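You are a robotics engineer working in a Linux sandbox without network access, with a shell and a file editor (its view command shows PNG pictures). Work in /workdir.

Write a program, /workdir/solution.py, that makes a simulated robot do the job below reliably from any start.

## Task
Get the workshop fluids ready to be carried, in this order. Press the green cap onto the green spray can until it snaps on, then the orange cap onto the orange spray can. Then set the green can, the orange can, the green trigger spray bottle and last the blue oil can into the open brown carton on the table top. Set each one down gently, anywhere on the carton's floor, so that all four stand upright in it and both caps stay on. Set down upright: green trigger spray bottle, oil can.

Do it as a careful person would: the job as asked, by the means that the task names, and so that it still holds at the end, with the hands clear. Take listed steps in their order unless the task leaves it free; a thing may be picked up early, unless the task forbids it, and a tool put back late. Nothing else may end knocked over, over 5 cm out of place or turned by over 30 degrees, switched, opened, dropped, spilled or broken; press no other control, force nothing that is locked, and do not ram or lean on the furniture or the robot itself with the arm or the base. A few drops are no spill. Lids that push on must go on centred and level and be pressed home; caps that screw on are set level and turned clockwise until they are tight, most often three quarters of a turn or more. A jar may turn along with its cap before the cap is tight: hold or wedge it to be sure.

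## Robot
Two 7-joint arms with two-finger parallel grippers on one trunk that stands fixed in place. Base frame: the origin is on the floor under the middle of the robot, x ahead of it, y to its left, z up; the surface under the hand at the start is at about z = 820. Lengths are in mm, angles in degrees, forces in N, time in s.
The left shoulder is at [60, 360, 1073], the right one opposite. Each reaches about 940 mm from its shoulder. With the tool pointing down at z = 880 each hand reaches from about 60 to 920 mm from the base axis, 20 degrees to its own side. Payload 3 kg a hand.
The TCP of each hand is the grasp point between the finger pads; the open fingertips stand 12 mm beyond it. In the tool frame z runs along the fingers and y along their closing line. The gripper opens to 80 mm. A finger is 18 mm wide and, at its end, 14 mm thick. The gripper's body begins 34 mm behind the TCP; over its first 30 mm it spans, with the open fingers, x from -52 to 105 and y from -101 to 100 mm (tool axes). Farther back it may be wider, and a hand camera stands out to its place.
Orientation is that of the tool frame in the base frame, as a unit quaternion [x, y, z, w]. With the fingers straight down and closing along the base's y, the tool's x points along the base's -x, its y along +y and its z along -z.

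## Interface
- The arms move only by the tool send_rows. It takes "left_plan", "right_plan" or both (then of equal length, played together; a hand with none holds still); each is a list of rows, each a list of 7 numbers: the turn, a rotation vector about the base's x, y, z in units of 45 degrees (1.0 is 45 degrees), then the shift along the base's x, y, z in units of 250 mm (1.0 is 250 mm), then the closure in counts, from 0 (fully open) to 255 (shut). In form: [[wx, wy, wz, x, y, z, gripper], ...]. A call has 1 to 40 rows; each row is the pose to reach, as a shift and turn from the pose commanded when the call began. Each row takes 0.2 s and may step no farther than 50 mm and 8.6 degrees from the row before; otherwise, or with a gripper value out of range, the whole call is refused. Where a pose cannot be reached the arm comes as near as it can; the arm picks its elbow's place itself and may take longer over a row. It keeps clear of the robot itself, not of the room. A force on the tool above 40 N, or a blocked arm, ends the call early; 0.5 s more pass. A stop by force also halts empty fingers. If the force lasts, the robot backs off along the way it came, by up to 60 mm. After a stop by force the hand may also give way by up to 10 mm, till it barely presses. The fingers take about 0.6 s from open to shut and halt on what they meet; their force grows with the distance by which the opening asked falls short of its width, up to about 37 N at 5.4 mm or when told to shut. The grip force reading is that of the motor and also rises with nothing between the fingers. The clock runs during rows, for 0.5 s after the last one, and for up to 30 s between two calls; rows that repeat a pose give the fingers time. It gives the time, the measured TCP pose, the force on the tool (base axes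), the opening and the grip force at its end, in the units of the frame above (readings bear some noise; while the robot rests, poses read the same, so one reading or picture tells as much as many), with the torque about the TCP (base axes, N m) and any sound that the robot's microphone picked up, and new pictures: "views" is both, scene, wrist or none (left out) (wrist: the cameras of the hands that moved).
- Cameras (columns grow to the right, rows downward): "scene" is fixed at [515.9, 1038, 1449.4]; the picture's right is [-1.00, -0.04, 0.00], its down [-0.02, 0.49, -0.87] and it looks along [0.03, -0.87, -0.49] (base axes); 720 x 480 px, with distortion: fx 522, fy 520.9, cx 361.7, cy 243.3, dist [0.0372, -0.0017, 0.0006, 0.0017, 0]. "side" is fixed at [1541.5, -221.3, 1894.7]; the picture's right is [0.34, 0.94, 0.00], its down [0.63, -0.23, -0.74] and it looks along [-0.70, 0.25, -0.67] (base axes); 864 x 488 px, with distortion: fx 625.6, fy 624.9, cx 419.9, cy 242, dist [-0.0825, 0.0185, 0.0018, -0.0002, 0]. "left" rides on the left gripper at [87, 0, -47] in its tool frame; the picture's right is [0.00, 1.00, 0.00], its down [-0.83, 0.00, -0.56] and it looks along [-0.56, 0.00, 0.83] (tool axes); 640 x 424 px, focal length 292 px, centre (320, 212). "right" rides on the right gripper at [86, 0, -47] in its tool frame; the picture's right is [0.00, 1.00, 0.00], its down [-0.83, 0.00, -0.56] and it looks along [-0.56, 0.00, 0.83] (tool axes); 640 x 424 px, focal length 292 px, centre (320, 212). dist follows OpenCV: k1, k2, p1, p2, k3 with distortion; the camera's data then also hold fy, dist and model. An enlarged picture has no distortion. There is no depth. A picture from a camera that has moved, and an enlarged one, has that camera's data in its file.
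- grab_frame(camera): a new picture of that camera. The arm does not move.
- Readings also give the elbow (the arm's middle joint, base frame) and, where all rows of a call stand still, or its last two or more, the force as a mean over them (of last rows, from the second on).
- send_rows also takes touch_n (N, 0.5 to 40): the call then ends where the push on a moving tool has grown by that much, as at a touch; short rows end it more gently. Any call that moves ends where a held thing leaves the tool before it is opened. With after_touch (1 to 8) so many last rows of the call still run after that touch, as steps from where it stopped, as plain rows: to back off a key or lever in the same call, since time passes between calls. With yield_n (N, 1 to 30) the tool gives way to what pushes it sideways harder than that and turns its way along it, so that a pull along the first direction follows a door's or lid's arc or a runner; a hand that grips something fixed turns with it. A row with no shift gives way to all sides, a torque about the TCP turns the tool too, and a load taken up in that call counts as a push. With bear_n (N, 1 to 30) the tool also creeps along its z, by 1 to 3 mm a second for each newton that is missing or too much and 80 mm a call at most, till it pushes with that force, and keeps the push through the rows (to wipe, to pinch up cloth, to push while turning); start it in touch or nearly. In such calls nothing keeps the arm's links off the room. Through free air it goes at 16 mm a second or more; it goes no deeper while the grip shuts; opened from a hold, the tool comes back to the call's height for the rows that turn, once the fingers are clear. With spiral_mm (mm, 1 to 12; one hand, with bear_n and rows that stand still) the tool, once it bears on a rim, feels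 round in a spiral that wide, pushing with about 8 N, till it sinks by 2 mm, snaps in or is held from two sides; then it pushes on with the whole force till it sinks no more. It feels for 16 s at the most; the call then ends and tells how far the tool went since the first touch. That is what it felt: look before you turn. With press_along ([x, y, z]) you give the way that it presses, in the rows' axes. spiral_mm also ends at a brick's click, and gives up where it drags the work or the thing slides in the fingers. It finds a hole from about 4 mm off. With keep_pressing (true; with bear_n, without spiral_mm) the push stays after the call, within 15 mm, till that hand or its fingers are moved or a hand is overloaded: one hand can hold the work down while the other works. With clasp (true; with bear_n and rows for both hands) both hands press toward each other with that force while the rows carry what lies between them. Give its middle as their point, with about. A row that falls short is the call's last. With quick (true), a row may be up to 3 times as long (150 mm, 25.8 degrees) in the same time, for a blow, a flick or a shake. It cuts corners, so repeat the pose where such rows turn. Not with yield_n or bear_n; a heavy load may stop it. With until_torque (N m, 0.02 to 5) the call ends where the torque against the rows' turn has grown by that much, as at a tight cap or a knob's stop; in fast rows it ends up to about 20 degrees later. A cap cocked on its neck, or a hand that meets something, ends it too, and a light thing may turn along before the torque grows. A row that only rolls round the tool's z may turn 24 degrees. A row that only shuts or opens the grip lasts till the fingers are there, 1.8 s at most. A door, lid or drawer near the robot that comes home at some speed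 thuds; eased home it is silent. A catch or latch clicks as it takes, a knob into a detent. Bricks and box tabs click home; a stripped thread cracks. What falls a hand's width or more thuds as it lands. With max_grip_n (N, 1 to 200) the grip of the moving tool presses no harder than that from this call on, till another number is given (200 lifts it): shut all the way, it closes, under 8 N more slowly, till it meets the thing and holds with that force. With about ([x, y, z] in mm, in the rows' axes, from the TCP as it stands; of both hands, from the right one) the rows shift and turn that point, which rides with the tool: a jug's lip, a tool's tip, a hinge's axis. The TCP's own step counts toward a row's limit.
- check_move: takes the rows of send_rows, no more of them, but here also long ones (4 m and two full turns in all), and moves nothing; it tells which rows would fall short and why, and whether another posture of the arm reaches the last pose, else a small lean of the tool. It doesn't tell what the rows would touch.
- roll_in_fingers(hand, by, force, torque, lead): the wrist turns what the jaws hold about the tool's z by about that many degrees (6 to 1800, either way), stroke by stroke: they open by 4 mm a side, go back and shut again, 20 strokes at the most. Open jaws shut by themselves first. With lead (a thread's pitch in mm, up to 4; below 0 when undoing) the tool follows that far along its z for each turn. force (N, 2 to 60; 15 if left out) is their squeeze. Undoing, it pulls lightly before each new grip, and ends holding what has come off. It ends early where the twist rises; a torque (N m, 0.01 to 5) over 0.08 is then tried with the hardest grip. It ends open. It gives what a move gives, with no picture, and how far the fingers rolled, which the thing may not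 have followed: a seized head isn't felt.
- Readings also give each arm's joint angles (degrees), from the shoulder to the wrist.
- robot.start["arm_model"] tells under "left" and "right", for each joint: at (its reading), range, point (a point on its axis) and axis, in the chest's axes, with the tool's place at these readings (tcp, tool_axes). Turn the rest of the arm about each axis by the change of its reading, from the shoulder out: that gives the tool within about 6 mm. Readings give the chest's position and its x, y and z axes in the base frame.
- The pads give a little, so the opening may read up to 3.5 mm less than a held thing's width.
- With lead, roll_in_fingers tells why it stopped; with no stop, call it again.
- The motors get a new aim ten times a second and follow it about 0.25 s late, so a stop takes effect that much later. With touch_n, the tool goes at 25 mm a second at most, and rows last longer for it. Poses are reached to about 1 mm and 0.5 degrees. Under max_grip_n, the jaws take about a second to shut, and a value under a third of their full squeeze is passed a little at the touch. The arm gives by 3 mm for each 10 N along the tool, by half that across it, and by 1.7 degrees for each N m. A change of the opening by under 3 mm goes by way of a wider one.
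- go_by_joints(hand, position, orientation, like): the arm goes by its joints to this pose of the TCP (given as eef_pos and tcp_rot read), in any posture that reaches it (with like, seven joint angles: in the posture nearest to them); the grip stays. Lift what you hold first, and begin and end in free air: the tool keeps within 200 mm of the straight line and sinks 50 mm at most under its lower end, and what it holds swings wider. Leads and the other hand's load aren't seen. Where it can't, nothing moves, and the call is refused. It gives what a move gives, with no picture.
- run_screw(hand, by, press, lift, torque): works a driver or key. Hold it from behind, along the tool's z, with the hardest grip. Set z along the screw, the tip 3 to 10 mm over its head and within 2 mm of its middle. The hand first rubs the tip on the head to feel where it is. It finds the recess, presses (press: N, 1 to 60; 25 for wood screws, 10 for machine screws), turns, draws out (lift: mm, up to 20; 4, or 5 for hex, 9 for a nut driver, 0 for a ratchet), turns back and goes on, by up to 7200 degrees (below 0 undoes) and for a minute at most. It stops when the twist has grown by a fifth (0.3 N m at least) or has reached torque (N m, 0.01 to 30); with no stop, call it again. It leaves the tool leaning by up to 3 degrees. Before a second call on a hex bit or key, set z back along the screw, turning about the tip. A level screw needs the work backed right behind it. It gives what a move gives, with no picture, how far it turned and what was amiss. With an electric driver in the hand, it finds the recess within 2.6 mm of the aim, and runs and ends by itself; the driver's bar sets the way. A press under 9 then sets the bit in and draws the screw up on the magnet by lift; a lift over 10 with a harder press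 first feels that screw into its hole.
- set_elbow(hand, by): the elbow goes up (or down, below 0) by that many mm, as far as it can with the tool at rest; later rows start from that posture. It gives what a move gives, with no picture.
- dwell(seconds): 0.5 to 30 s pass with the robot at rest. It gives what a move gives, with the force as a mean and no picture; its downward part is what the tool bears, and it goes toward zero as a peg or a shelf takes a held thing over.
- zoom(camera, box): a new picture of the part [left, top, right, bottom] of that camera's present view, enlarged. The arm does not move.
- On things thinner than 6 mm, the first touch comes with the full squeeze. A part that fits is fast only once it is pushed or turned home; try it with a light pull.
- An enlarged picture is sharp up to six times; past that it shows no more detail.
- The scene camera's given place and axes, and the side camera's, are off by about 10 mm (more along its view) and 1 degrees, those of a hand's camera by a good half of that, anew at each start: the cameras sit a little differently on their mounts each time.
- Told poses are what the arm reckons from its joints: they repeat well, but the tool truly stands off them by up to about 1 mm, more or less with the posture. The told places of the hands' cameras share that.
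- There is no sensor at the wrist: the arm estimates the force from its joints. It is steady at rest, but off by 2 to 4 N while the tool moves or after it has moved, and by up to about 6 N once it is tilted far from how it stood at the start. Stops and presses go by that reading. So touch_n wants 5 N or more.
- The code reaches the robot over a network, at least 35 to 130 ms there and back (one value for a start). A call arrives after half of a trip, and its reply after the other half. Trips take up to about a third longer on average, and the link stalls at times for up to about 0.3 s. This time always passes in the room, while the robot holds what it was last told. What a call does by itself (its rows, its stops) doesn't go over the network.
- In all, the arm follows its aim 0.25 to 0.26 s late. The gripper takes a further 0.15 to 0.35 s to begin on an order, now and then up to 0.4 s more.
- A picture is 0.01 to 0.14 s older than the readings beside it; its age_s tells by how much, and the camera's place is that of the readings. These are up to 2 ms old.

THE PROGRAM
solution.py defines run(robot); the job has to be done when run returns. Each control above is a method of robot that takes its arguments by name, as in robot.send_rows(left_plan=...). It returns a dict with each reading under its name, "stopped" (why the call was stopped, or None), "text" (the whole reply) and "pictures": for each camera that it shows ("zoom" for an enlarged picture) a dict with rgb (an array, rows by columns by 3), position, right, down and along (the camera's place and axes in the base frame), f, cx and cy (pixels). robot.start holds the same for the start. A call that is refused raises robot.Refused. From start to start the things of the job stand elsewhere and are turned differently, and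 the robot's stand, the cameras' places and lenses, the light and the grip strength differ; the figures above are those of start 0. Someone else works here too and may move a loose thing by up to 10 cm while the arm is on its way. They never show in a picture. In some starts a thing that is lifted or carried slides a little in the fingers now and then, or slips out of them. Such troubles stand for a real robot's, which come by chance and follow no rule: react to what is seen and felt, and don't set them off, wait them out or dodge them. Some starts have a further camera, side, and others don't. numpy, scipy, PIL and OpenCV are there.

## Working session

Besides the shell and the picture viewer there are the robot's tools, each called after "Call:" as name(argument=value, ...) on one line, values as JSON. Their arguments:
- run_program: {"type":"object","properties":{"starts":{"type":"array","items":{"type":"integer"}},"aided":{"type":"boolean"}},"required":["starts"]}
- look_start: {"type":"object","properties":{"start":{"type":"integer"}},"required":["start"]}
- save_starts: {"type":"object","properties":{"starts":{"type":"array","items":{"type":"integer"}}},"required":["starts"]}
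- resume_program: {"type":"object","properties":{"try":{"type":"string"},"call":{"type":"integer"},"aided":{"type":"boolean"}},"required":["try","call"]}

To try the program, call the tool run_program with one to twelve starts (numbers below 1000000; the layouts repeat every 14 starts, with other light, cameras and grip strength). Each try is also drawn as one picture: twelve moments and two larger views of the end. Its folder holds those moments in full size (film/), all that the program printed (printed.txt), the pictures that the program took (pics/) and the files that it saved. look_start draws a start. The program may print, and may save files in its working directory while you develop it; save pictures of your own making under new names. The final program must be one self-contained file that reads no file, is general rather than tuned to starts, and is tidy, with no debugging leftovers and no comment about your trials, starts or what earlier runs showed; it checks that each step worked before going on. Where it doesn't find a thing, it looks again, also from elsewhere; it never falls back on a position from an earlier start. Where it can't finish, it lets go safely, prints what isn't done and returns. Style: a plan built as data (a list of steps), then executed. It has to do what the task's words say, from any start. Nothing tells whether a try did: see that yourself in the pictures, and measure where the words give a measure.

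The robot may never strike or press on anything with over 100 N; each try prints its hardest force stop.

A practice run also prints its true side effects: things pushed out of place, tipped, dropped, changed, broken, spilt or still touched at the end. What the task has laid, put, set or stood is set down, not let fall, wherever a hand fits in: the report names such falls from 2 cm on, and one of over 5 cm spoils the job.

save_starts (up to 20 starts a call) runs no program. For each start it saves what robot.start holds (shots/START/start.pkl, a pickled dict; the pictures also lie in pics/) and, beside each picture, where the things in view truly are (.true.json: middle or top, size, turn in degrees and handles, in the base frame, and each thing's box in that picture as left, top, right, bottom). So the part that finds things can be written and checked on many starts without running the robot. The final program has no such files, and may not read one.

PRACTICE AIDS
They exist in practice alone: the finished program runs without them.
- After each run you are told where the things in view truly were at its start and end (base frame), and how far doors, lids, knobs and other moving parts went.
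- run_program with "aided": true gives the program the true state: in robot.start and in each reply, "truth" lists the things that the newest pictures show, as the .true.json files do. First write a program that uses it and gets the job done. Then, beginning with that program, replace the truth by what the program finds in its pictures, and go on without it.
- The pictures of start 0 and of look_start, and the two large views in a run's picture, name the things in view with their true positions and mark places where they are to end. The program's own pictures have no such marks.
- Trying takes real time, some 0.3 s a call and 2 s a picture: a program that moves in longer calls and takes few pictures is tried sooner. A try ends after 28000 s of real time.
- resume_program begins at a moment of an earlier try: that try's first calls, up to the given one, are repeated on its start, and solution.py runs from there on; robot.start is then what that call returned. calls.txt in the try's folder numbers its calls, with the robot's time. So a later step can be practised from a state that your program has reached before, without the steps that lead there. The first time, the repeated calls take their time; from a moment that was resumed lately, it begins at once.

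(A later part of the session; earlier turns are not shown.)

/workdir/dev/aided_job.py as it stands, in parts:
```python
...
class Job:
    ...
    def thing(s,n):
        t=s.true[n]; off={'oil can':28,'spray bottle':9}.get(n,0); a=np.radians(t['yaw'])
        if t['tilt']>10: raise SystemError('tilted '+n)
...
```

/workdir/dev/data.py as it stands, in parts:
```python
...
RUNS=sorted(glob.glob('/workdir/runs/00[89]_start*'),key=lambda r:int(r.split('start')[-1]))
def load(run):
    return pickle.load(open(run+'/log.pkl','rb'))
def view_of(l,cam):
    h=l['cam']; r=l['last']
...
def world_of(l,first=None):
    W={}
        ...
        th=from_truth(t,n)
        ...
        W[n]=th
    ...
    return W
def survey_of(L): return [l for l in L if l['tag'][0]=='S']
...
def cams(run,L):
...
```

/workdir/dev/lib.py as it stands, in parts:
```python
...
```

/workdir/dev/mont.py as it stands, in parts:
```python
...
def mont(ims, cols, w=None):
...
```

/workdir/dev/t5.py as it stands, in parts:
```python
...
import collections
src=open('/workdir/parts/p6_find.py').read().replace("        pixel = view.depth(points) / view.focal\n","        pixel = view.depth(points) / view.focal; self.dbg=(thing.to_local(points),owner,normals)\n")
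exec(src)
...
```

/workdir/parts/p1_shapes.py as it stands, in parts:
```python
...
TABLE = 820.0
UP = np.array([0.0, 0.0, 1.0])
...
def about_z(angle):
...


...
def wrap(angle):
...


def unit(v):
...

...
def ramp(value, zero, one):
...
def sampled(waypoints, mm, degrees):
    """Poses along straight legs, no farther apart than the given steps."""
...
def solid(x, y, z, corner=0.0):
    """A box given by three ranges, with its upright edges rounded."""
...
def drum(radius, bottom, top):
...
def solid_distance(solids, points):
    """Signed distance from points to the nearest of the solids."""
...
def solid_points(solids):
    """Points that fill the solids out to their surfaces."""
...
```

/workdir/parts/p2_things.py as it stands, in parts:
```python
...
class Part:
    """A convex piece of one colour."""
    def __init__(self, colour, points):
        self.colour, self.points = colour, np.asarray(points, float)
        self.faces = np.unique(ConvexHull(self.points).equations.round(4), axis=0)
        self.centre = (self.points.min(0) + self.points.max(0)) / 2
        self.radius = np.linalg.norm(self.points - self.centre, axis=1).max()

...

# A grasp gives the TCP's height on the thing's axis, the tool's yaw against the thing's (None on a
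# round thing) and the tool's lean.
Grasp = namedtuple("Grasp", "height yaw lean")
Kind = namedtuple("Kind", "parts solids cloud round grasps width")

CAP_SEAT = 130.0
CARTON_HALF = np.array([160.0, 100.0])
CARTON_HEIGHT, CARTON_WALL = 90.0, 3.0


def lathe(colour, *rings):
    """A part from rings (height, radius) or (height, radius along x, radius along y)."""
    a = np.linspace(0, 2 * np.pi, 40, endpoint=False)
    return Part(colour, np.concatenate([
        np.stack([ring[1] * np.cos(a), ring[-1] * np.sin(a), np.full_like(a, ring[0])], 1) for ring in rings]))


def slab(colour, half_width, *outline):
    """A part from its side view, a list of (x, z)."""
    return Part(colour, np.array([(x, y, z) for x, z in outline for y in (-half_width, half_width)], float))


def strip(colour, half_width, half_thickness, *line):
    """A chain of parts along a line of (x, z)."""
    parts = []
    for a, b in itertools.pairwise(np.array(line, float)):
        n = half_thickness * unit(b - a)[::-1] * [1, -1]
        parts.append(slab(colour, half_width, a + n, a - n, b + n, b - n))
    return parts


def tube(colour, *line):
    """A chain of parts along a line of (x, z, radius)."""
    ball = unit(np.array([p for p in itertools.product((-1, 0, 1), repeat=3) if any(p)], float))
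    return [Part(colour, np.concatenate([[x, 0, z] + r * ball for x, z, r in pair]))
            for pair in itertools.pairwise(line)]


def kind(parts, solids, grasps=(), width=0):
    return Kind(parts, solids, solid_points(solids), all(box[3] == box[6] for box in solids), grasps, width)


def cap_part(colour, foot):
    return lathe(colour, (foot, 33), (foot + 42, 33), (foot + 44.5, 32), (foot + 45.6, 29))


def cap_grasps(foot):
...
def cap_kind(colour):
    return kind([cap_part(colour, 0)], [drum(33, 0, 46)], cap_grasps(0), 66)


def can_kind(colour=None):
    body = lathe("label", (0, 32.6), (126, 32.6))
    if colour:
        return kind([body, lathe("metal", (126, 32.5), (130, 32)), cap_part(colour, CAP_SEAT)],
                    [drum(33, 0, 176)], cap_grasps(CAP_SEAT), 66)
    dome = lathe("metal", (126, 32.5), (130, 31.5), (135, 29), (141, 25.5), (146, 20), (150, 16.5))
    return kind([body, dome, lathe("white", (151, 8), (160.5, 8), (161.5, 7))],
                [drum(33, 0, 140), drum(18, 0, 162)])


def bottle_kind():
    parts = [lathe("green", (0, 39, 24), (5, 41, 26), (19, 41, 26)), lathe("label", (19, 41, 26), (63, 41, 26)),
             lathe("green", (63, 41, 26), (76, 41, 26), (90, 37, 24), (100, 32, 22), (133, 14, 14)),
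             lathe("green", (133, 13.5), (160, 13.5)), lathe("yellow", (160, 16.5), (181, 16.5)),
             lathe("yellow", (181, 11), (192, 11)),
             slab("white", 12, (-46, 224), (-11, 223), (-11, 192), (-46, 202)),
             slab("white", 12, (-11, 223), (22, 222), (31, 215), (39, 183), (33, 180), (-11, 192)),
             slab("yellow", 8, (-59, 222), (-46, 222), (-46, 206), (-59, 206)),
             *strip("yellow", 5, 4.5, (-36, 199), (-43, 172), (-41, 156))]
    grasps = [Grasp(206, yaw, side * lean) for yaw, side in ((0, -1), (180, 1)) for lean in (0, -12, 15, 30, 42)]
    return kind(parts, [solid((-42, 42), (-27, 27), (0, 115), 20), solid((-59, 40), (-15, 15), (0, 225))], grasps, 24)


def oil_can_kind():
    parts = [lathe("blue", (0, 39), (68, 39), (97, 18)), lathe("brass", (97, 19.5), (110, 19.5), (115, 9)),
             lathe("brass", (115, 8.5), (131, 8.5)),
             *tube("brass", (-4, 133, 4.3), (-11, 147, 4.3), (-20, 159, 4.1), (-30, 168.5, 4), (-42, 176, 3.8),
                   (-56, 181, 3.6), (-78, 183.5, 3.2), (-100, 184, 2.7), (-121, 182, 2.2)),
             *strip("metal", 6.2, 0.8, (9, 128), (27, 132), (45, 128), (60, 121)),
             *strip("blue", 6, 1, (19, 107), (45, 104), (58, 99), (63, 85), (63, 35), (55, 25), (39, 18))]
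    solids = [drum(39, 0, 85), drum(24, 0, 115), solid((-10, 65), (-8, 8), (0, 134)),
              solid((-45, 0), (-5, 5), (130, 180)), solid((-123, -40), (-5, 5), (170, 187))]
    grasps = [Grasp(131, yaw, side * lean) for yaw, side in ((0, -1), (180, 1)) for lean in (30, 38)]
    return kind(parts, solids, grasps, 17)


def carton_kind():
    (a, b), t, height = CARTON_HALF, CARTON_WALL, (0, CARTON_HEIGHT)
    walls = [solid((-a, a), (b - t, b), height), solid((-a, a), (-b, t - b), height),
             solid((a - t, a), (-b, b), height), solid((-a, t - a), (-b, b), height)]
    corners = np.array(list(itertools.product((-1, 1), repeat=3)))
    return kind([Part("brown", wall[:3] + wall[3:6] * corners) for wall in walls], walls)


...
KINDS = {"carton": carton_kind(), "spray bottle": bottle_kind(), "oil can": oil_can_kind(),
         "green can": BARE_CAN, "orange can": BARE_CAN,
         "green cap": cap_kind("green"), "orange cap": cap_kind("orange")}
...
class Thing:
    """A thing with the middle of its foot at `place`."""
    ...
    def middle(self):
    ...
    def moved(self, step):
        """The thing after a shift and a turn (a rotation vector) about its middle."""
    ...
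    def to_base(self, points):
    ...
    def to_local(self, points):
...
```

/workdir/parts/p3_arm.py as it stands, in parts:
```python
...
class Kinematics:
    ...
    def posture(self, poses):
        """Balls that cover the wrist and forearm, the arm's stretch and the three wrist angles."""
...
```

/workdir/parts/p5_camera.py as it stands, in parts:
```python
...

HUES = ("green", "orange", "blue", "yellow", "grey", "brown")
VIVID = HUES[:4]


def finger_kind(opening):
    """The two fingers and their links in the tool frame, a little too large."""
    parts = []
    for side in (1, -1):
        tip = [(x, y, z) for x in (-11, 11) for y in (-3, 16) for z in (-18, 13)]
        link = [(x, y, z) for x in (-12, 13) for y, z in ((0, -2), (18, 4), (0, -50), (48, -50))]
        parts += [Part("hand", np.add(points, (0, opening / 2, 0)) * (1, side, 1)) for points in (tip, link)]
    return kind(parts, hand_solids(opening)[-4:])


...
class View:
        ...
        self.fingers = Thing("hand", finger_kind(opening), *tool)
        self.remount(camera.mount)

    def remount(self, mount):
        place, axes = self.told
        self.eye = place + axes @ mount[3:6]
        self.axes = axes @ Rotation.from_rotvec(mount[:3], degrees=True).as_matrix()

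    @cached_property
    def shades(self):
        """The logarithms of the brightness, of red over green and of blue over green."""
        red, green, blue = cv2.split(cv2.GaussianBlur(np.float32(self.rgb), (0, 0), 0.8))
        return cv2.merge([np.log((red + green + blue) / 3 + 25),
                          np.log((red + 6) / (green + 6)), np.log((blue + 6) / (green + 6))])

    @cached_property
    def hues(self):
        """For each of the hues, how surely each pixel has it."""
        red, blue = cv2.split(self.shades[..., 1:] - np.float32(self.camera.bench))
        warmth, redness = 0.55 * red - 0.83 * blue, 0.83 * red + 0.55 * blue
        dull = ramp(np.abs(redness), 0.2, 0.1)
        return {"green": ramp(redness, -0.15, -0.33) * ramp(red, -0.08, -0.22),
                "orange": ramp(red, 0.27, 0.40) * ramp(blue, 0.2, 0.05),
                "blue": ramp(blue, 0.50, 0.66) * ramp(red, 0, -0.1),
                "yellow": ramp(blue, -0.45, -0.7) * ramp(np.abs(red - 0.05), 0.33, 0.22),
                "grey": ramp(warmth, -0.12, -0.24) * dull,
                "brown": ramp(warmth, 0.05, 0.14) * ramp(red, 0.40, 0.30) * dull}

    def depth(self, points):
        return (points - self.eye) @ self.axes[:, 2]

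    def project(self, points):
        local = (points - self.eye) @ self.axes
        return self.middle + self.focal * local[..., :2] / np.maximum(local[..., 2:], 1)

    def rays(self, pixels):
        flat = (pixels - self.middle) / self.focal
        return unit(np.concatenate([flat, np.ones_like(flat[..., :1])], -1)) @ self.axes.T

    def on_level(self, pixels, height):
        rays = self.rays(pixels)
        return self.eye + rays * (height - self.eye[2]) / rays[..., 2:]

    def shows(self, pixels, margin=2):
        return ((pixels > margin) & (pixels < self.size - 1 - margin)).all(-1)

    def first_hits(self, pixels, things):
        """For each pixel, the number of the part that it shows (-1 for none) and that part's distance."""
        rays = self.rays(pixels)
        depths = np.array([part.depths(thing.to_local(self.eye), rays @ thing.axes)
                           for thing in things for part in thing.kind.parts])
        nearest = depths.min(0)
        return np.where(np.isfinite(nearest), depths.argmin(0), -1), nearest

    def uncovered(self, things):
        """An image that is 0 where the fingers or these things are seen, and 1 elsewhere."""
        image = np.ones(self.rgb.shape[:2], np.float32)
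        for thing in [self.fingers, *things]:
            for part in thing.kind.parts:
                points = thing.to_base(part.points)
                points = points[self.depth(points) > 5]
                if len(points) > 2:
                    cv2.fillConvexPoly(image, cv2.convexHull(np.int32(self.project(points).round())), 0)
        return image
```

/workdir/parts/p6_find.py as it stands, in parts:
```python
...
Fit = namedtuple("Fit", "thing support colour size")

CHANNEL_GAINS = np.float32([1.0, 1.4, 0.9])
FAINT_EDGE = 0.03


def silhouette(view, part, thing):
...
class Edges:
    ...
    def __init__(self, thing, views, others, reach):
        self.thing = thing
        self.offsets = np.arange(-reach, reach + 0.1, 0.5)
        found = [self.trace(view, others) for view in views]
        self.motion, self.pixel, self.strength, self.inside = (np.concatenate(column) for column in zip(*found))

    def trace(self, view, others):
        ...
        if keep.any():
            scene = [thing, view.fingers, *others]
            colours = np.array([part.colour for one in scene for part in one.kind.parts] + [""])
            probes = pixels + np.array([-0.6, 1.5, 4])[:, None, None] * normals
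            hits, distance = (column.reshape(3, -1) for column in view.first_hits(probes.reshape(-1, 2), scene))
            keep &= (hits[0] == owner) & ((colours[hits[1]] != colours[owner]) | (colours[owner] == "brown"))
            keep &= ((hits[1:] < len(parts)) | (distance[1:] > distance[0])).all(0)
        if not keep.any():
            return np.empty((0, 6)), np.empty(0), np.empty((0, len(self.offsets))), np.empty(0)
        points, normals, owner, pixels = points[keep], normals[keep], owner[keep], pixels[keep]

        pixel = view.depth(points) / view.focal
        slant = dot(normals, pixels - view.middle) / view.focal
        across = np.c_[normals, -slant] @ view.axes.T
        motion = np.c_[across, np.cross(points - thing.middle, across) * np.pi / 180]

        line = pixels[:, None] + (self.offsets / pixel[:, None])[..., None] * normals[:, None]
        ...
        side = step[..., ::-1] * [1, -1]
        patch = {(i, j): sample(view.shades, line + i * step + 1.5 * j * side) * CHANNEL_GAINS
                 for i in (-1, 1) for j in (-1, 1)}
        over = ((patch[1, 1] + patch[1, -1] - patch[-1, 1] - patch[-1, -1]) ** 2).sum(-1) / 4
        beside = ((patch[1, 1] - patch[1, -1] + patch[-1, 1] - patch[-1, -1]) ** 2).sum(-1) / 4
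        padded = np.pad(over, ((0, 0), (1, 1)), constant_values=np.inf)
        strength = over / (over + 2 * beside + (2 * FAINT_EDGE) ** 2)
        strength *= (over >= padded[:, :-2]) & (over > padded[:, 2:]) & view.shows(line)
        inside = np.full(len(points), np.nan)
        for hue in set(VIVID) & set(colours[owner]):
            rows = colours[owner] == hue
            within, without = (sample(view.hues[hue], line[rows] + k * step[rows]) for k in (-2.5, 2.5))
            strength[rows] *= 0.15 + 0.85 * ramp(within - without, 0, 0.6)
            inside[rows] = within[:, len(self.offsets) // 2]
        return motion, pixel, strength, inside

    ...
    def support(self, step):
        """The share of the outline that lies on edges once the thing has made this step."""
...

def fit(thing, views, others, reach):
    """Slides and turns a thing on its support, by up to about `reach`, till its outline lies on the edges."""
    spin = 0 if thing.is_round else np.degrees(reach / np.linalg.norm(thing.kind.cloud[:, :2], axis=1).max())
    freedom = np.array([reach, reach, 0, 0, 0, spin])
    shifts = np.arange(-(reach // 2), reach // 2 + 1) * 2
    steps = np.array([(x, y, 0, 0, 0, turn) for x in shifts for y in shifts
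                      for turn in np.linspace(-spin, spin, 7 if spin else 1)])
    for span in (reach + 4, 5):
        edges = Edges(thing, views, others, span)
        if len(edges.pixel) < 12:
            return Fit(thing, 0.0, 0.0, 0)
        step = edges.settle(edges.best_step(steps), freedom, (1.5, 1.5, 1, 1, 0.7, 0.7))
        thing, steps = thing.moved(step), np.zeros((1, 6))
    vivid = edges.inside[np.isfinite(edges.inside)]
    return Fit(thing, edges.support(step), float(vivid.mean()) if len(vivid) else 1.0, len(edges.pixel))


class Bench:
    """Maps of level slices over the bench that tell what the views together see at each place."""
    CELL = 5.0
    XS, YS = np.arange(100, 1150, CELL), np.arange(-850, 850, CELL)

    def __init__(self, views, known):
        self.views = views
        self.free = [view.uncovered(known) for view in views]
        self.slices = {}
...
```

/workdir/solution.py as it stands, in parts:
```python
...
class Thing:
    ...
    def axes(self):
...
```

```bash
cd /workdir; python3 - <<'EOF'
p='parts/p2_things.py'; s=open(p).read()
s=s.replace("(foot, 33), (foot + 42, 33), (foot + 44.5, 32), (foot + 45.6, 29))","(foot, 32.8), (foot + 41, 31.9), (foot + 44, 30.6), (foot + 45, 28))")
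s=s.replace('lathe("label", (0, 32.6), (126, 32.6))','lathe("label", (0.5, 32.7), (126, 32.7))')
s=s.replace('lathe("metal", (126, 32.5), (130, 32))','lathe("metal", (126, 32.1), (130, 31.8))')
s=s.replace('lathe("metal", (126, 32.5), (130, 31.5), (135, 29)','lathe("metal", (126, 32), (130, 31), (135, 28.7)')
s=s.replace('lathe("blue", (0, 39), (68, 39), (97, 18))','lathe("blue", (0, 37), (3, 38.5), (68, 38.5), (97, 17))')
s=s.replace('slab("white", 12, (-46, 224), (-11, 223), (-11, 192), (-46, 202))','slab("white", 11.5, (-46, 223.5), (-11, 222.5), (-11, 192), (-46, 202))')
s=s.replace('slab("white", 12, (-11, 223), (22, 222), (31, 215)','slab("white", 11.5, (-11, 222.5), (22, 221.5), (31, 214.5)')
open(p,'w').write(s)
p='parts/p6_find.py'; s=open(p).read()
s=s[:s.index("class Bench:")]
s+='''def colour_marks(kind):
    """Marks (channel, point, weight) in and around a model's coloured parts, with each hue weighing the same."""
    grid = np.stack(np.meshgrid(*[np.arange(-132, 240, 12.0)] * 3), -1).reshape(-1, 3)
    grid = grid[solid_distance(kind.solids, grid) < 22]
    gaps = np.array([(grid @ part.faces[:, :3].T + part.faces[:, 3]).max(1) for part in kind.parts])
    hues = np.array([{"white": "grey"}.get(part.colour, part.colour) for part in kind.parts])
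    marks, scatter = [], np.random.default_rng(0)
    for hue in sorted(set(hues) & set(HUES)):
        gap = gaps[hues == hue].min(0)
        thin = [part.centre for part in kind.parts if part.colour == hue]
        for points, weight in ((np.array([*grid[gap < -1.5], *thin]), 1), (grid[(gap > 8) & (gap < 20)], -0.7)):
            points = scatter.permutation(points)[:70]
            marks += [(hue, point, weight / len(points)) for point in points]
    return marks


class Bench:
    """Maps of level slices over the bench that tell what the views together see at each place."""
    CELL, MARGIN = 5.0, 48
    XS, YS = np.arange(-40, 1240, CELL), np.arange(-1000, 1000, CELL)

    def __init__(self, views, known):
        self.views = views
        self.free = [view.uncovered(known) for view in views]
        self.slices = {}

    def warp(self, view, image, height, fine=1):
        corner = np.array([self.XS[0], self.YS[0], height]) - view.eye
        local = view.axes.T @ np.c_[np.eye(3, 2) * self.CELL / fine, corner]
        lens = np.array([[view.focal, 0, view.middle[0]], [0, view.focal, view.middle[1]], [0, 0, 1]])
        return cv2.warpPerspective(image, lens @ local, (fine * len(self.XS), fine * len(self.YS)),
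                                   flags=cv2.INTER_LINEAR | cv2.WARP_INVERSE_MAP)

    def slice(self, channel, height):
        """The share of the views that see a hue there or, for "edges", the direction in which they see edges."""
        if (channel, height) not in self.slices:
            total, count = 0, 0.7
            for view, free in zip(self.views, self.free):
                x, y, z = self.XS - view.eye[0], self.YS[:, None] - view.eye[1], height - view.eye[2]
                steep = (np.hypot(x, y) < -2 * z) & (x * view.axes[0, 2] + y * view.axes[1, 2] + z * view.axes[2, 2] > 0)
                weight = self.warp(view, free, height) * steep
                if channel == "edges":
                    fine = self.warp(view, view.shades, height, 3) * CHANNEL_GAINS
                    slope = cv2.Sobel(fine, -1, 1, 0) + 1j * cv2.Sobel(fine, -1, 0, 1)
                    grain = (slope ** 2).sum(-1) / ((np.abs(slope) ** 2).sum(-1) + 0.3)
                    value = cv2.GaussianBlur(cv2.merge([grain.real, grain.imag]), (0, 0), 1.3)[::3, ::3] @ [1, 1j]
                else:
                    value = self.warp(view, view.hues[channel], height)
                total, count = total + weight * value, count + weight
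            self.slices[channel, height] = total / count
        return self.slices[channel, height]

    def scores(self, marks, axes, height):
        """For each place on the bench, how well a thing's marks agree with the views if its foot is there."""
        total, m = 0, self.MARGIN
        for channel, point, weight in marks:
            x, y, z = axes @ point
            if height + z > TABLE:
                grain = 2 if channel == "edges" else 12
                level = self.slice(channel, TABLE + grain * (round((height + z - TABLE) / grain - 0.5) + 0.5))
                i, j = m + round(y / self.CELL), m + round(x / self.CELL)
                total = total + (weight * level[i:i + len(self.YS) - 2 * m, j:j + len(self.XS) - 2 * m]).real
        return total
'''
open(p,'w').write(s)
EOF
cd dev; cat > t6.py <<'EOF'
exec(open('data.py').read())
ims=[]
for r in [RUNS[int(a)] for a in sys.argv[1:]]:
    L=load(r); C=cams(r,L); S=survey_of(L); V=[view_of(l,C) for l in S]; W=world_of(S[-1])
    B=Bench(V,[])
    for n in('carton','spray bottle','oil can','green cap','orange cap','can'):
        t0=time.time()
        if n=='can':
            M=[('edges',np.array([r*np.cos(a),r*np.sin(a),z]),2*np.exp(-2j*a)/len(A)/3) for r,z in((32.5,1),(32,127),(16.5,149)) for A in [np.linspace(0,2*np.pi,32,endpoint=False)] for a in A]; yaws=[0]
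        else: M=colour_marks(KINDS[n]); yaws=[0] if KINDS[n].round else np.arange(0,180,5) if n=='carton' else np.arange(0,360,15)
        Sc=np.array([B.scores(M,about_z(y),TABLE) for y in yaws]); k,i,j=np.unravel_index(Sc.argmax(),Sc.shape); m=B.MARGIN
        t=W.get(n,W['green can']); print(n,'%.2f'%Sc.max(),np.array([B.XS[j+m],B.YS[i+m]])-t.place[:2],round(wrap(yaws[k]-t.yaw)),'%.1fs'%(time.time()-t0))
        im=cv2.applyColorMap(np.uint8(np.clip(Sc.max(0)/Sc.max(),0,1)*255),cv2.COLORMAP_JET)[::-1]; ims.append(cv2.resize(im,None,fx=1.7,fy=1.7))
cv2.imwrite('m1.png',mont(ims,6))
EOF
export OPENBLAS_NUM_THREADS=1; time python3 t6.py 0 11
```

```text
carton 0.67 [ 10. -19.] 145 0.4s
spray bottle 1.48 [-3.6  3.9] -6 0.6s
oil can 0.63 [2.  1.5] 164 0.2s
green cap 0.79 [ 0. -4.] 90 0.0s
orange cap 0.67 [ 0. -4.] 90 0.1s
can 0.70 [-122.  848.] -49 2.6s
carton 0.56 [-14.   8.] 20 0.3s
spray bottle 1.52 [1. 8.] 0 0.7s
oil can 0.53 [ 3.9 -6.8] -97 0.2s
green cap 0.75 [343. -89.] -161 0.0s
orange cap 0.71 [-1. -1.] 135 0.2s
can 0.67 [388. 596.] -161 2.8s
real	0m8.780s
user	0m9.353s
sys	0m0.738s
```

View /workdir/dev/m1.png

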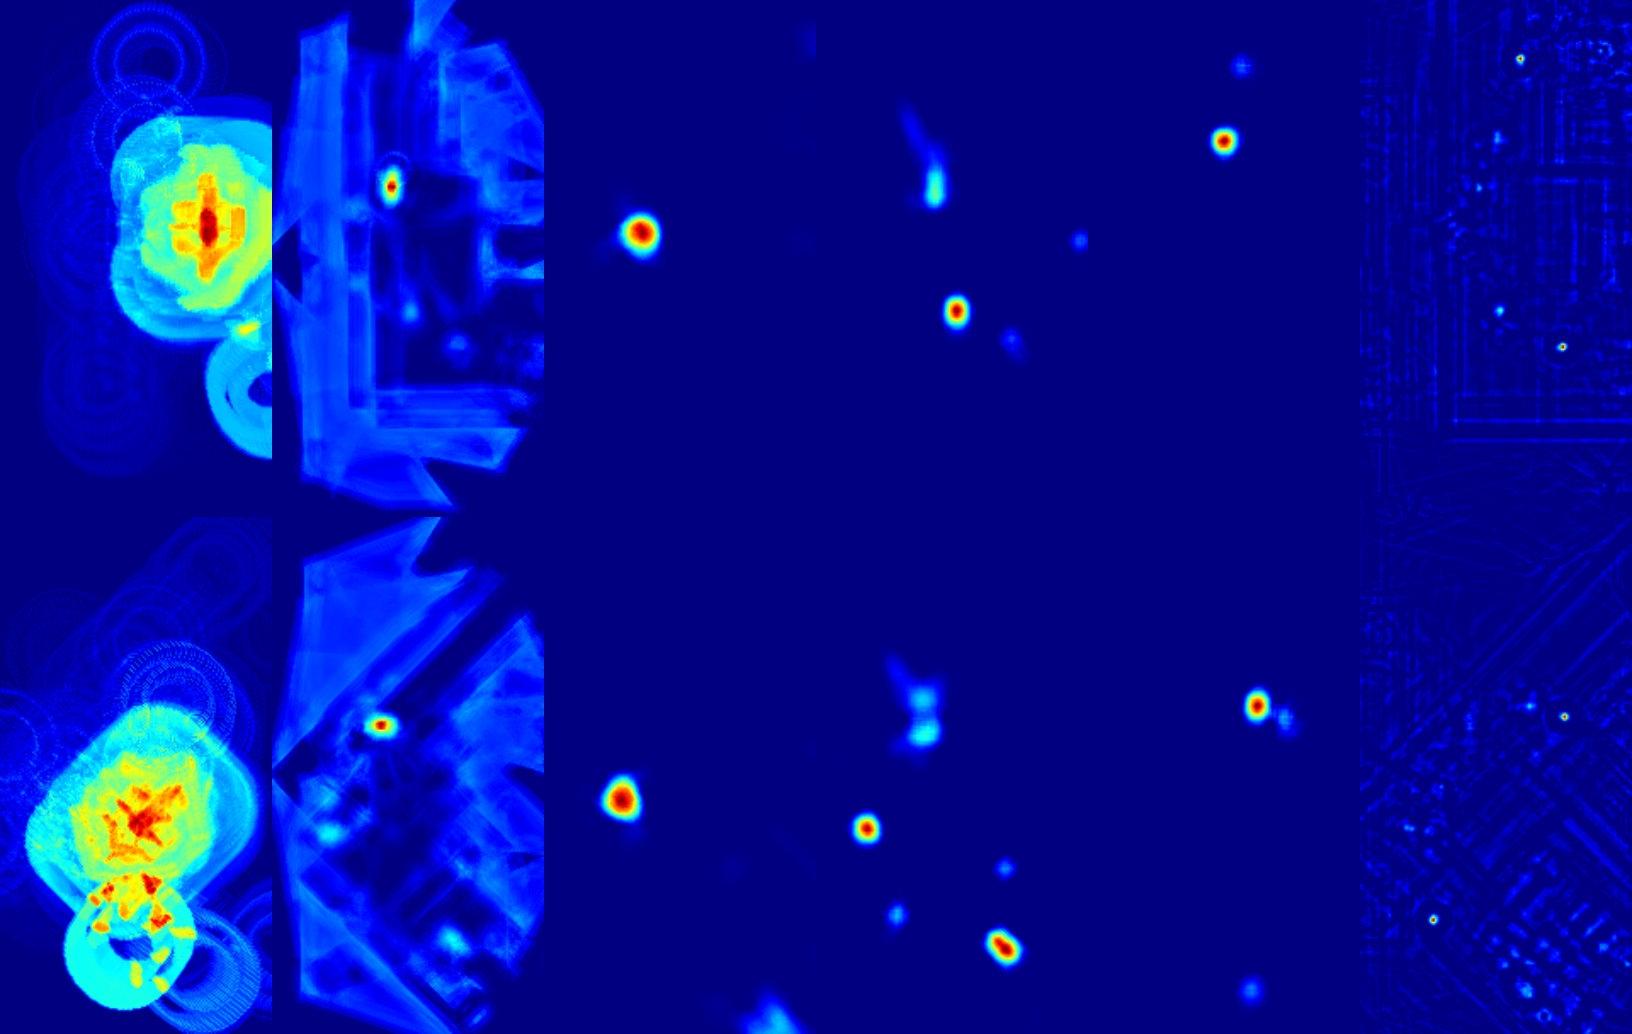

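```bash
cd /workdir; python3 - <<'EOF'
p='parts/p2_things.py'; s=open(p).read()
a=s.index("# A grasp gives"); b=s.index("CAP_SEAT = ")
s=s[:a]+'''# A grasp gives the TCP's height on the thing's axis, the tool's yaw against the thing's (None on a
# round thing) and the tool's lean. A mark is a place on a model where a hue or an edge is looked for.
Grasp = namedtuple("Grasp", "height yaw lean")
Mark = namedtuple("Mark", "channel point weight tangent")


class Kind:
    """A model: parts for the eye, solids for keeping clear, sharp lines, grasps and the width in them."""

    def __init__(self, parts, solids, lines=(), grasps=(), width=0):
        self.parts, self.solids, self.lines, self.grasps, self.width = parts, solids, lines, grasps, width
        self.cloud = solid_points(solids)
        self.round = all(box[3] == box[6] for box in solids)

    @cached_property
    def marks(self):
        """Marks along the sharp lines, and in and around the parts of each hue."""
        marks = []
        for line in self.lines:
            points = sampled(np.array(line, float), 9, 1)
            marks += [Mark("edges", (a + b) / 2, 2 / len(points) / len(self.lines), unit(b - a))
                      for a, b in itertools.pairwise(points)]
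        grid = np.stack(np.meshgrid(*[np.arange(-186, 240, 12.0)] * 3), -1).reshape(-1, 3)
        grid = np.random.default_rng(0).permutation(grid[(solid_distance(self.solids, grid) < 22) & (grid[:, 2] > 0)])
        for hue in HUES:
            parts = [part for part in self.parts if part.hue == hue]
            if parts:
                gap = np.min([(grid @ part.faces[:, :3].T + part.faces[:, 3]).max(1) for part in parts], 0)
                inside, around = [part.centre for part in parts] + list(grid[gap < -1.5]), grid[(gap > 8) & (gap < 20)]
                for points, weight in ((inside[:60], 1), (around[:60], -0.7)):
                    marks += [Mark(hue, point, weight / len(points), None) for point in points]
        return marks


HUES = ("green", "orange", "blue", "yellow", "grey")
VIVID = HUES[:4]
'''+s[b:]
s=s.replace("        self.colour, self.points = colour, np.asarray(points, float)\n","        self.colour, self.points = colour, np.asarray(points, float)\n        self.hue = \"grey\" if colour == \"white\" else colour\n")
a=s.index("def kind("); b=s.index("def cap_part")
s=s[:a]+'''def ring(height, radius):
    return [(radius * np.cos(a), radius * np.sin(a), height) for a in np.linspace(0, 2 * np.pi, 25)]


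'''+s[b:]
s=s.replace("return kind([cap_part(colour, 0)], [drum(33, 0, 46)], cap_grasps(0), 66)","return Kind([cap_part(colour, 0)], [drum(33, 0, 46)], [], cap_grasps(0), 66)")
s=s.replace('''return kind([body, lathe("metal", (126, 32.1), (130, 31.8)), cap_part(colour, CAP_SEAT)],
                    [drum(33, 0, 176)], cap_grasps''','''return Kind([body, lathe("metal", (126, 32.1), (130, 31.8)), cap_part(colour, CAP_SEAT)],
                    [drum(33, 0, 176)], [], cap_grasps''')
s=s.replace('''return kind([body, dome, lathe("white", (151, 8), (160.5, 8), (161.5, 7))],
                [drum(33, 0, 140), drum(18, 0, 162)])''','''return Kind([body, dome, lathe("plastic", (151, 8), (160.5, 8), (161.5, 7))],
                [drum(33, 0, 140), drum(18, 0, 162)], [ring(1, 32.5), ring(127, 32), ring(149, 16.5)])''')
s=s.replace("    return kind(parts, [solid((-42, 42), (-27, 27), (0, 115), 20), solid((-59, 40), (-15, 15), (0, 225))], grasps, 24)",
"    solids = [solid((-42, 42), (-27, 27), (0, 115), 20), solid((-59, 40), (-15, 15), (0, 225))]\n    return Kind(parts, solids, [], grasps, 24)")
s=s.replace("return kind(parts, solids, grasps, 17)","return Kind(parts, solids, [[(-60, 0, 183), (-120, 0, 183)]], grasps, 17)")
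s=s.replace('''    return kind([Part("brown", wall[:3] + wall[3:6] * corners) for wall in walls], walls)''','''    rim = [(x * (a - t / 2), y * (b - t / 2), CARTON_HEIGHT) for x, y in ((1, 1), (-1, 1), (-1, -1), (1, -1), (1, 1))]
    return Kind([Part("brown", wall[:3] + wall[3:6] * corners) for wall in walls], walls, [rim])''')
open(p,'w').write(s)

p='parts/p5_camera.py'; s=open(p).read()
s=s.replace('''HUES = ("green", "orange", "blue", "yellow", "grey", "brown")
VIVID = HUES[:4]


''','')
s=s.replace("return kind(parts, hand_solids","return Kind(parts, hand_solids")
s=s.replace('''        dull = ramp(np.abs(redness), 0.2, 0.1)
''','')
s=s.replace('''ramp(warmth, -0.12, -0.24) * dull,
                "brown": ramp(warmth, 0.05, 0.14) * ramp(red, 0.40, 0.30) * dull}''','''ramp(warmth, -0.12, -0.24) * ramp(np.abs(redness), 0.2, 0.1)}''')
a=s.index("    def uncovered")
s=s[:a]+'''    @cached_property
    def uncovered(self):
        """An image that is 0 where the fingers are seen, and 1 elsewhere."""
        image = np.ones(self.rgb.shape[:2], np.float32)
        for part in self.fingers.kind.parts:
            cv2.fillConvexPoly(image, cv2.convexHull(np.int32(self.project(self.fingers.to_base(part.points)))), 0)
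        return image

    def level(self, image, corner, cell, size):
        """The image laid on a level grid with this corner, and where on that grid it can be trusted."""
        x, y, z = corner - self.eye
        lens = np.array([[self.focal, 0, self.middle[0]], [0, self.focal, self.middle[1]], [0, 0, 1]])
        matrix = lens @ self.axes.T @ [[cell, 0, x], [0, cell, y], [0, 0, z]]
        image, uncovered = (cv2.warpPerspective(source, matrix, size, flags=cv2.INTER_LINEAR | cv2.WARP_INVERSE_MAP)
                            for source in (image, self.uncovered))
        x, y = np.float32(x + cell * np.arange(size[0])), np.float32(y + cell * np.arange(size[1]))[:, None]
        ahead = x * self.axes[0, 2] + y * self.axes[1, 2] + z * self.axes[2, 2] > 0
        return image, (uncovered > 0.99) & ahead & (np.hypot(x, y) < -1.8 * z)


class Bench:
    """Level slices over the bench that tell what some views together see at each place."""
    CELL, MARGIN = 5.0, 48
    XS, YS = np.arange(150, 1080, CELL), np.arange(-780, 780, CELL)

    def __init__(self, views):
        self.views, self.slices = views, {}

    @classmethod
    def lay(cls, view, image, height, fine):
        return view.level(image, np.array([cls.XS[0], cls.YS[0], height]), cls.CELL / fine,
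                          (fine * len(cls.XS), fine * len(cls.YS)))

    def slice(self, channel, height):
        """The share of the views that see a hue there or, for "edges", the direction in which they see edges."""
        if (channel, height) not in self.slices:
            total, count = 0, 0.7
            for view in self.views:
                if channel == "edges":
                    image, seen = self.lay(view, view.shades * CHANNEL_GAINS, height, 3)
                    dx, dy = cv2.Sobel(image, -1, 1, 0), cv2.Sobel(image, -1, 0, 1)
                    xx, xy, yy = (cv2.transform(a * b, np.ones((1, 3))) for a, b in ((dx, dx), (dx, dy), (dy, dy)))
                    grain = cv2.GaussianBlur(cv2.merge([part / (xx + yy + 0.3) for part in (xx - yy, 2 * xy)]), (0, 0), 1.3)
                    value, seen = grain[::3, ::3] @ np.complex64([1, 1j]), seen[::3, ::3]
                else:
                    value, seen = self.lay(view, view.hues[channel], height, 1)
                total, count = total + seen * value, count + np.float32(seen)
            self.slices[channel, height] = np.pad(total / count, self.MARGIN)
        return self.slices[channel, height]

    def scores(self, thing):
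        """How well the thing's marks agree with the views for each shift of it along the bench."""
        total = np.zeros((len(self.YS), len(self.XS)), np.float32)
        for channel, point, weight, tangent in thing.kind.marks:
            x, y, z = thing.to_base(point)
            layer = 12
            if channel == "edges":
                layer, weight = 2, -weight * complex(*(thing.axes @ tangent)[:2]).conjugate() ** 2
            if z > TABLE:
                image = self.slice(channel, TABLE + layer * ((z - TABLE) // layer + 0.5))
                i, j = self.MARGIN + round(y / self.CELL), self.MARGIN + round(x / self.CELL)
                total += (weight * image[i:i + len(self.YS), j:j + len(self.XS)]).real
        return total

    def guesses(self, postures, count):
        """The likeliest places for a thing, given in several postures at the origin."""
        scores = np.array([self.scores(posture) for posture in postures])
        found = []
        for _ in range(count):
            k, i, j = np.unravel_index(scores.argmax(), scores.shape)
            found.append(replace(postures[k], place=postures[k].place + [self.XS[j], self.YS[i], 0]))
            alike = [np.trace(posture.axes.T @ postures[k].axes) > 2.7 for posture in postures]
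            scores[alike, max(i - 8, 0):i + 9, max(j - 8, 0):j + 9] = -np.inf
        return found
'''
s=s.replace('''def finger_kind''','''CHANNEL_GAINS = np.float32([1.0, 1.4, 0.9])


def finger_kind''',1)
open(p,'w').write(s)

p='parts/p6_find.py'; s=open(p).read()
s=s[:s.index("def colour_marks")]
s=s.replace("CHANNEL_GAINS = np.float32([1.0, 1.4, 0.9])\n","")
s=s.replace("self.motion, self.pixel, self.strength, self.inside =","self.motion, self.pixel, self.strength =")
s=s.replace(", np.empty((0, len(self.offsets))), np.empty(0)",", np.empty((0, len(self.offsets)))")
s=s.replace("        inside = np.full(len(points), np.nan)\n","").replace("            inside[rows] = within[:, len(self.offsets) // 2]\n","").replace("return motion, pixel, strength, inside","return motion, pixel, strength")
s=s.replace('''    vivid = edges.inside[np.isfinite(edges.inside)]
    return Fit(thing, edges.support(step), float(vivid.mean()) if len(vivid) else 1.0, len(edges.pixel))
''','''    vivid = [shares[colour] for colour, shares in hues_seen(thing, views, others).items() if colour in VIVID]
    return Fit(thing, edges.support(step), float(np.mean(np.concatenate(vivid))) if vivid else 1.0, len(edges.pixel))
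''')
s=s.replace('''def fit(thing''','''def hues_seen(thing, views, others):
    """For each colour of the model and each hue, how surely the pixels that show that colour have that hue."""
    corners = thing.to_base(np.concatenate([part.points for part in thing.kind.parts]))
    colours, values = [], []
    for view in views:
        pixels = np.clip(view.project(corners), 0, view.size - 1)
        pixels = np.linspace(pixels.min(0), pixels.max(0), 18)
        pixels = np.stack(np.meshgrid(*pixels.T), -1).reshape(-1, 2)
        hits = view.first_hits(pixels, [thing, view.fingers, *others])[0]
        own = (hits >= 0) & (hits < len(thing.kind.parts))
        colours += [thing.kind.parts[k].colour for k in hits[own]]
        values.append([view.hues[hue][tuple(np.int32(pixels[own].round()).T[::-1])] for hue in HUES])
    values = np.concatenate(values, 1)
    return {colour: dict(zip(HUES, values[:, np.array(colours) == colour])) for colour in set(colours)}


def fit(thing''')
open(p,'w').write(s)
EOF
cd dev; cat > t6.py <<'EOF'
exec(open('data.py').read())
for r in RUNS:
    L=load(r); C=cams(r,L); S=survey_of(L); V=[view_of(l,C) for l in S]; W=world_of(S[-1])
    B=Bench(V); known=[]; out=r[-2:]; t0=time.time()
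    for n in('carton','spray bottle','oil can','green cap','orange cap','green can'):
        K=KINDS[n]; yaws=[0] if K.round else np.arange(0,180,2.5) if n=='carton' else np.arange(0,360,12)
        G=B.guesses([Thing(n,K,UP*TABLE,about_z(y)) for y in yaws],5)
        F=[fit(g,V,known,10) for g in G]
        def good(f):
            return any(np.linalg.norm(f.thing.place-t.place)<6 and (K.round or abs(wrap((f.thing.yaw-t.yaw)*(2 if n=='carton' else 1)))<6) for t in W.values() if t.kind is K)
        g=[k for k,f in enumerate(F) if good(f)]; b=[f for f in F if not good(f)]; m=lambda f:f.support*min(1,f.colour/.8)
        out+=' | %s %s %s bad %.2f'%(n[:3]+n[-1],''.join(map(str,g)),' '.join('%.2f/%.2f'%(F[k].support,F[k].colour) for k in g[:2 if n=='green can' else 1]),max([m(f) for f in b],default=0))
        known.append(max(F,key=m).thing)
    for n in('green can','orange can'):
        h=hues_seen(W[n],V,known[:-1])['label']; out+=' (%.2f %.2f)'%(h['green'].mean(),h['orange'].mean())
    print(out,'%.0fs'%(time.time()-t0),flush=True)
EOF
export OPENBLAS_NUM_THREADS=1; time python3 t6.py
```

```text
14 | carn 0 0.56/1.00 bad 0.36 | spre 0 0.48/0.81 bad 0.33 | oiln 0 0.60/0.90 bad 0.32 | grep 0 0.56/0.94 bad 0.02 | orap 0 0.64/0.80 bad 0.02 | gren 01 0.56/1.00 0.62/1.00 bad 0.17 (0.17 0.00) (0.00 0.08) 5s
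15 | carn 0 0.55/1.00 bad 0.36 | spre 0 0.45/0.89 bad 0.36 | oiln 0 0.54/0.85 bad 0.01 | grep 0 0.65/0.87 bad 0.25 | orap 0 0.50/0.74 bad 0.03 | gren 01 0.69/1.00 0.57/1.00 bad 0.25 (0.15 0.00) (0.00 0.09) 5s
16 | carn 0 0.46/1.00 bad 0.30 | spre 0 0.45/0.82 bad 0.35 | oiln 0 0.57/0.88 bad 0.14 | grep 0 0.50/0.95 bad 0.18 | orap 0 0.42/0.55 bad 0.01 | gren 01 0.62/1.00 0.49/1.00 bad 0.18 (0.23 0.00) (0.00 0.12) 5s
17 | carn 0 0.60/1.00 bad 0.38 | spre 0 0.53/0.86 bad 0.40 | oiln 0 0.63/0.91 bad 0.12 | grep 0 0.62/0.90 bad 0.01 | orap 0 0.71/0.85 bad 0.02 | gren 01 0.66/1.00 0.57/1.00 bad 0.26 (0.18 0.00) (0.00 0.05) 5s
18 | carn 0 0.58/1.00 bad 0.38 | spre 0 0.56/0.83 bad 0.47 | oiln 0 0.62/0.93 bad 0.00 | grep 0 0.65/0.90 bad 0.02 | orap 0 0.71/0.74 bad 0.02 | gren 01 0.65/1.00 0.60/1.00 bad 0.27 (0.19 0.00) (0.00 0.10) 5s
19 | carn 0 0.58/1.00 bad 0.35 | spre 0 0.55/0.84 bad 0.40 | oiln 0 0.59/0.85 bad 0.34 | grep 0 0.57/0.92 bad 0.08 | orap 0 0.63/0.76 bad 0.02 | gren 01 0.57/1.00 0.64/1.00 bad 0.18 (0.20 0.00) (0.00 0.09) 5s
20 | carn 0 0.56/1.00 bad 0.36 | spre 0 0.49/0.91 bad 0.37 | oiln 0 0.64/0.92 bad 0.08 | grep 0 0.58/0.95 bad 0.25 | orap 0 0.65/0.85 bad 0.03 | gren 01 0.66/1.00 0.60/1.00 bad 0.25 (0.09 0.00) (0.00 0.15) 5s
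21 | carn 0 0.56/1.00 bad 0.35 | spre 0 0.41/0.82 bad 0.30 | oiln 0 0.52/0.87 bad 0.30 | grep 0 0.57/0.94 bad 0.02 | orap 0 0.59/0.83 bad 0.01 | gren 01 0.62/1.00 0.49/1.00 bad 0.23 (0.18 0.00) (0.00 0.13) 5s
22 | carn 0 0.53/1.00 bad 0.36 | spre 0 0.49/0.82 bad 0.38 | oiln 0 0.63/0.83 bad 0.07 | grep 0 0.60/0.95 bad 0.29 | orap 0 0.59/0.84 bad 0.02 | gren 01 0.62/1.00 0.61/1.00 bad 0.24 (0.29 0.00) (0.00 0.10) 5s
23 | carn 0 0.54/1.00 bad 0.33 | spre 0 0.49/0.86 bad 0.36 | oiln 0 0.59/0.85 bad 0.09 | grep 0 0.54/0.95 bad 0.06 | orap 0 0.65/0.83 bad 0.01 | gren 01 0.51/1.00 0.51/1.00 bad 0.22 (0.10 0.00) (0.00 0.15) 5s
24 | carn 0 0.56/1.00 bad 0.36 | spre 0 0.54/0.88 bad 0.45 | oiln 0 0.57/0.88 bad 0.06 | grep 0 0.54/0.93 bad 0.23 | orap 0 0.54/0.68 bad 0.02 | gren 01 0.66/1.00 0.54/1.00 bad 0.28 (0.07 0.00) (0.00 0.12) 4s
25 | carn 0 0.55/1.00 bad 0.33 | spre 0 0.52/0.90 bad 0.39 | oiln 0 0.51/0.81 bad 0.26 | grep   bad 0.61 | orap 0 0.72/0.86 bad 0.06 | gren 01 0.52/1.00 0.66/1.00 bad 0.21 (0.17 0.00) (0.00 0.18) 5s
26 | carn 0 0.49/1.00 bad 0.33 | spre 0 0.46/0.88 bad 0.32 | oiln 0 0.54/0.78 bad 0.00 | grep 0 0.57/0.91 bad 0.07 | orap 0 0.60/0.73 bad 0.03 | gren 01 0.59/1.00 0.51/1.00 bad 0.22 (0.05 0.00) (0.00 0.16) 5s
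27 | carn 0 0.56/1.00 bad 0.34 | spre 0 0.49/0.88 bad 0.35 | oiln 0 0.52/0.83 bad 0.01 | grep 0 0.55/0.93 bad 0.01 | orap 0 0.60/0.77 bad 0.02 | gren 01 0.62/1.00 0.56/1.00 bad 0.23 (0.10 0.00) (0.00 0.04) 5s
real	1m11.494s
user	1m14.752s
sys	0m0.938s
```

```bash
cd /workdir/dev; cat > t3.py <<'EOF'
exec(open('data.py').read())
rng=np.random.default_rng(0); R={}; N={}
for r in RUNS[:int(sys.argv[1])]:
    L=load(r); C=cams(r,L); S=survey_of(L); V=[view_of(l,C) for l in S]; W=world_of(S[-1])
    for n,t in W.items():
        t0=time.time(); f=fit(t.moved(np.r_[rng.uniform(-7,7,2),0,0,0,rng.uniform(-2,2)]),V,[o for o in W.values() if o is not t],10)
        d=t.to_local(f.thing.place)
        R.setdefault(('S',n),[]).append([*d[:2],*(f.thing.place-t.place)[:2],0 if t.is_round else wrap(f.thing.yaw-t.yaw),f.support,f.colour,f.size,time.time()-t0])
    for l in L:
        k=l['tag'].split(' ',1)
        if k[0] not in('hover','at','over','close','above'): continue
        W=world_of(l,S[-1]); n='carton' if k[0]=='above' else k[1]; t=W[n]; v=view_of(l,C); o=[o for o in W.values() if o is not t]
        t0=time.time(); f=fit(t.moved(np.r_[rng.uniform(-5,5,2),0,0,0,rng.uniform(-2,2)]),[v],o,10)
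        d=(f.thing.place-t.place)@v.fingers.axes
        R.setdefault((k[0],n),[]).append([*d[:2],*(f.thing.place-t.place)[:2],0 if t.is_round else wrap(f.thing.yaw-t.yaw),f.support,f.colour,f.size,time.time()-t0])
        for _ in range(6):
            a=rng.uniform(0,7); f=fit(t.moved(np.r_[rng.uniform(15,70)*np.array([np.cos(a),np.sin(a)]),0,0,0,0]),[v],o,10)
            if np.linalg.norm(f.thing.place-t.place)>6 and f.size>=35: N.setdefault((k[0],n),[]).append(f.support*min(1,f.colour/.6))
for k,x in R.items():
    x=np.array(x); print(str(k).ljust(26),'bias',x[:,:2].mean(0).round(1),'max',np.hypot(x[:,0],x[:,1]).max().round(1),'rms',np.sqrt((x[:,:2]**2).sum(1).mean()).round(1),'yaw',abs(x[:,4]).max().round(1),'sup %.2f %.2f col %.2f %.2f n %d %d'%(x[:,5].min(),x[:,5].mean(),x[:,6].min(),x[:,6].mean(),x[:,7].min(),x[:,7].mean()),'false',np.array2string(np.sort(N.get(k,[]))[-3:],precision=2))
EOF
export OPENBLAS_NUM_THREADS=1; time python3 t3.py 14
```

```text
('S', 'green can')         bias [0.5 0.1] max 3.1 rms 1.9 yaw 0.0 sup 0.51 0.59 col 1.00 1.00 n 388 510 false []
('S', 'orange can')        bias [0.1 0.2] max 2.4 rms 1.1 yaw 0.0 sup 0.49 0.59 col 1.00 1.00 n 477 584 false []
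('S', 'carton')            bias [-0.1  0.1] max 2.9 rms 1.7 yaw 0.6 sup 0.46 0.55 col 1.00 1.00 n 2793 3318 false []
('S', 'spray bottle')      bias [0.1 0.1] max 2.0 rms 1.1 yaw 1.2 sup 0.41 0.50 col 0.82 0.86 n 728 1203 false []
('S', 'oil can')           bias [ 0.2 -0.1] max 2.5 rms 1.3 yaw 0.6 sup 0.51 0.58 col 0.78 0.86 n 557 1320 false []
('S', 'green cap')         bias [ 0.6 -0.6] max 2.7 rms 1.7 yaw 0.0 sup 0.50 0.58 col 0.87 0.93 n 244 341 false []
('S', 'orange cap')        bias [-0.3  0.3] max 2.0 rms 1.2 yaw 0.0 sup 0.42 0.61 col 0.56 0.77 n 255 308 false []
('hover', 'green cap')     bias [-0.2  0.5] max 2.4 rms 1.3 yaw 0.0 sup 0.83 0.90 col 0.94 0.98 n 65 67 false [0.15 0.17 0.21]
('at', 'green cap')        bias [-0.5  0.5] max 2.3 rms 1.3 yaw 0.0 sup 0.72 0.84 col 0.81 0.94 n 39 46 false [0.27 0.29 0.31]
('over', 'green can')      bias [-0.1  0.2] max 2.6 rms 1.6 yaw 0.0 sup 0.65 0.72 col 1.00 1.00 n 93 129 false [0.26 0.27 0.29]
('close', 'green can')     bias [-0.7  0.1] max 2.7 rms 1.7 yaw 0.0 sup 0.60 0.77 col 1.00 1.00 n 60 81 false [0.38 0.39 0.44]
('hover', 'orange cap')    bias [-0.5  0.7] max 3.0 rms 1.5 yaw 0.0 sup 0.81 0.91 col 0.72 0.90 n 65 67 false [0.15 0.15 0.17]
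('at', 'orange cap')       bias [-0.9  0.6] max 3.9 rms 1.8 yaw 0.0 sup 0.64 0.84 col 0.80 0.91 n 43 50 false [0.27 0.28 0.37]
('over', 'orange can')     bias [-0.6  0.5] max 2.3 rms 1.5 yaw 0.0 sup 0.70 0.75 col 1.00 1.00 n 93 128 false [0.33 0.34 0.34]
('close', 'orange can')    bias [-1.   0.5] max 3.0 rms 1.7 yaw 0.0 sup 0.66 0.77 col 1.00 1.00 n 47 81 false [0.37 0.38 0.4 ]
('hover', 'green can')     bias [-0.6 -0. ] max 2.7 rms 1.5 yaw 0.0 sup 0.79 0.82 col 0.95 0.98 n 89 110 false [0.26 0.27 0.28]
('at', 'green can')        bias [-1.2  0.1] max 3.3 rms 1.8 yaw 0.0 sup 0.74 0.80 col 0.83 0.96 n 95 118 false [0.36 0.38 0.48]
('above', 'carton')        bias [0.4 1.6] max 6.5 rms 3.3 yaw 1.7 sup 0.50 0.64 col 1.00 1.00 n 17 170 false [0.61 0.62 0.63]
('hover', 'orange can')    bias [-1.3  0.6] max 3.6 rms 2.0 yaw 0.0 sup 0.73 0.83 col 0.87 0.94 n 108 117 false [0.27 0.3  0.4 ]
('at', 'orange can')       bias [-1.3  0.7] max 4.0 rms 2.1 yaw 0.0 sup 0.68 0.77 col 0.73 0.89 n 107 124 false [0.34 0.34 0.5 ]
('hover', 'spray bottle')  bias [-0.1  0.4] max 2.5 rms 1.4 yaw 0.8 sup 0.59 0.65 col 0.60 0.90 n 111 160 false [0.19 0.5  0.5 ]
('at', 'spray bottle')     bias [-0.   0.4] max 4.0 rms 1.8 yaw 1.0 sup 0.50 0.63 col 0.80 0.95 n 116 153 false [0.3  0.36 0.38]
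('hover', 'oil can')       bias [0.1 0.4] max 1.9 rms 1.2 yaw 0.5 sup 0.77 0.82 col 0.87 0.93 n 258 272 false [0.5  0.6  0.61]
('at', 'oil can')          bias [-0.   0.4] max 1.6 rms 1.1 yaw 1.4 sup 0.53 0.73 col 0.75 0.90 n 154 194 false [0.25 0.25 0.42]
real	0m34.862s
user	0m34.340s
sys	0m0.286s
```

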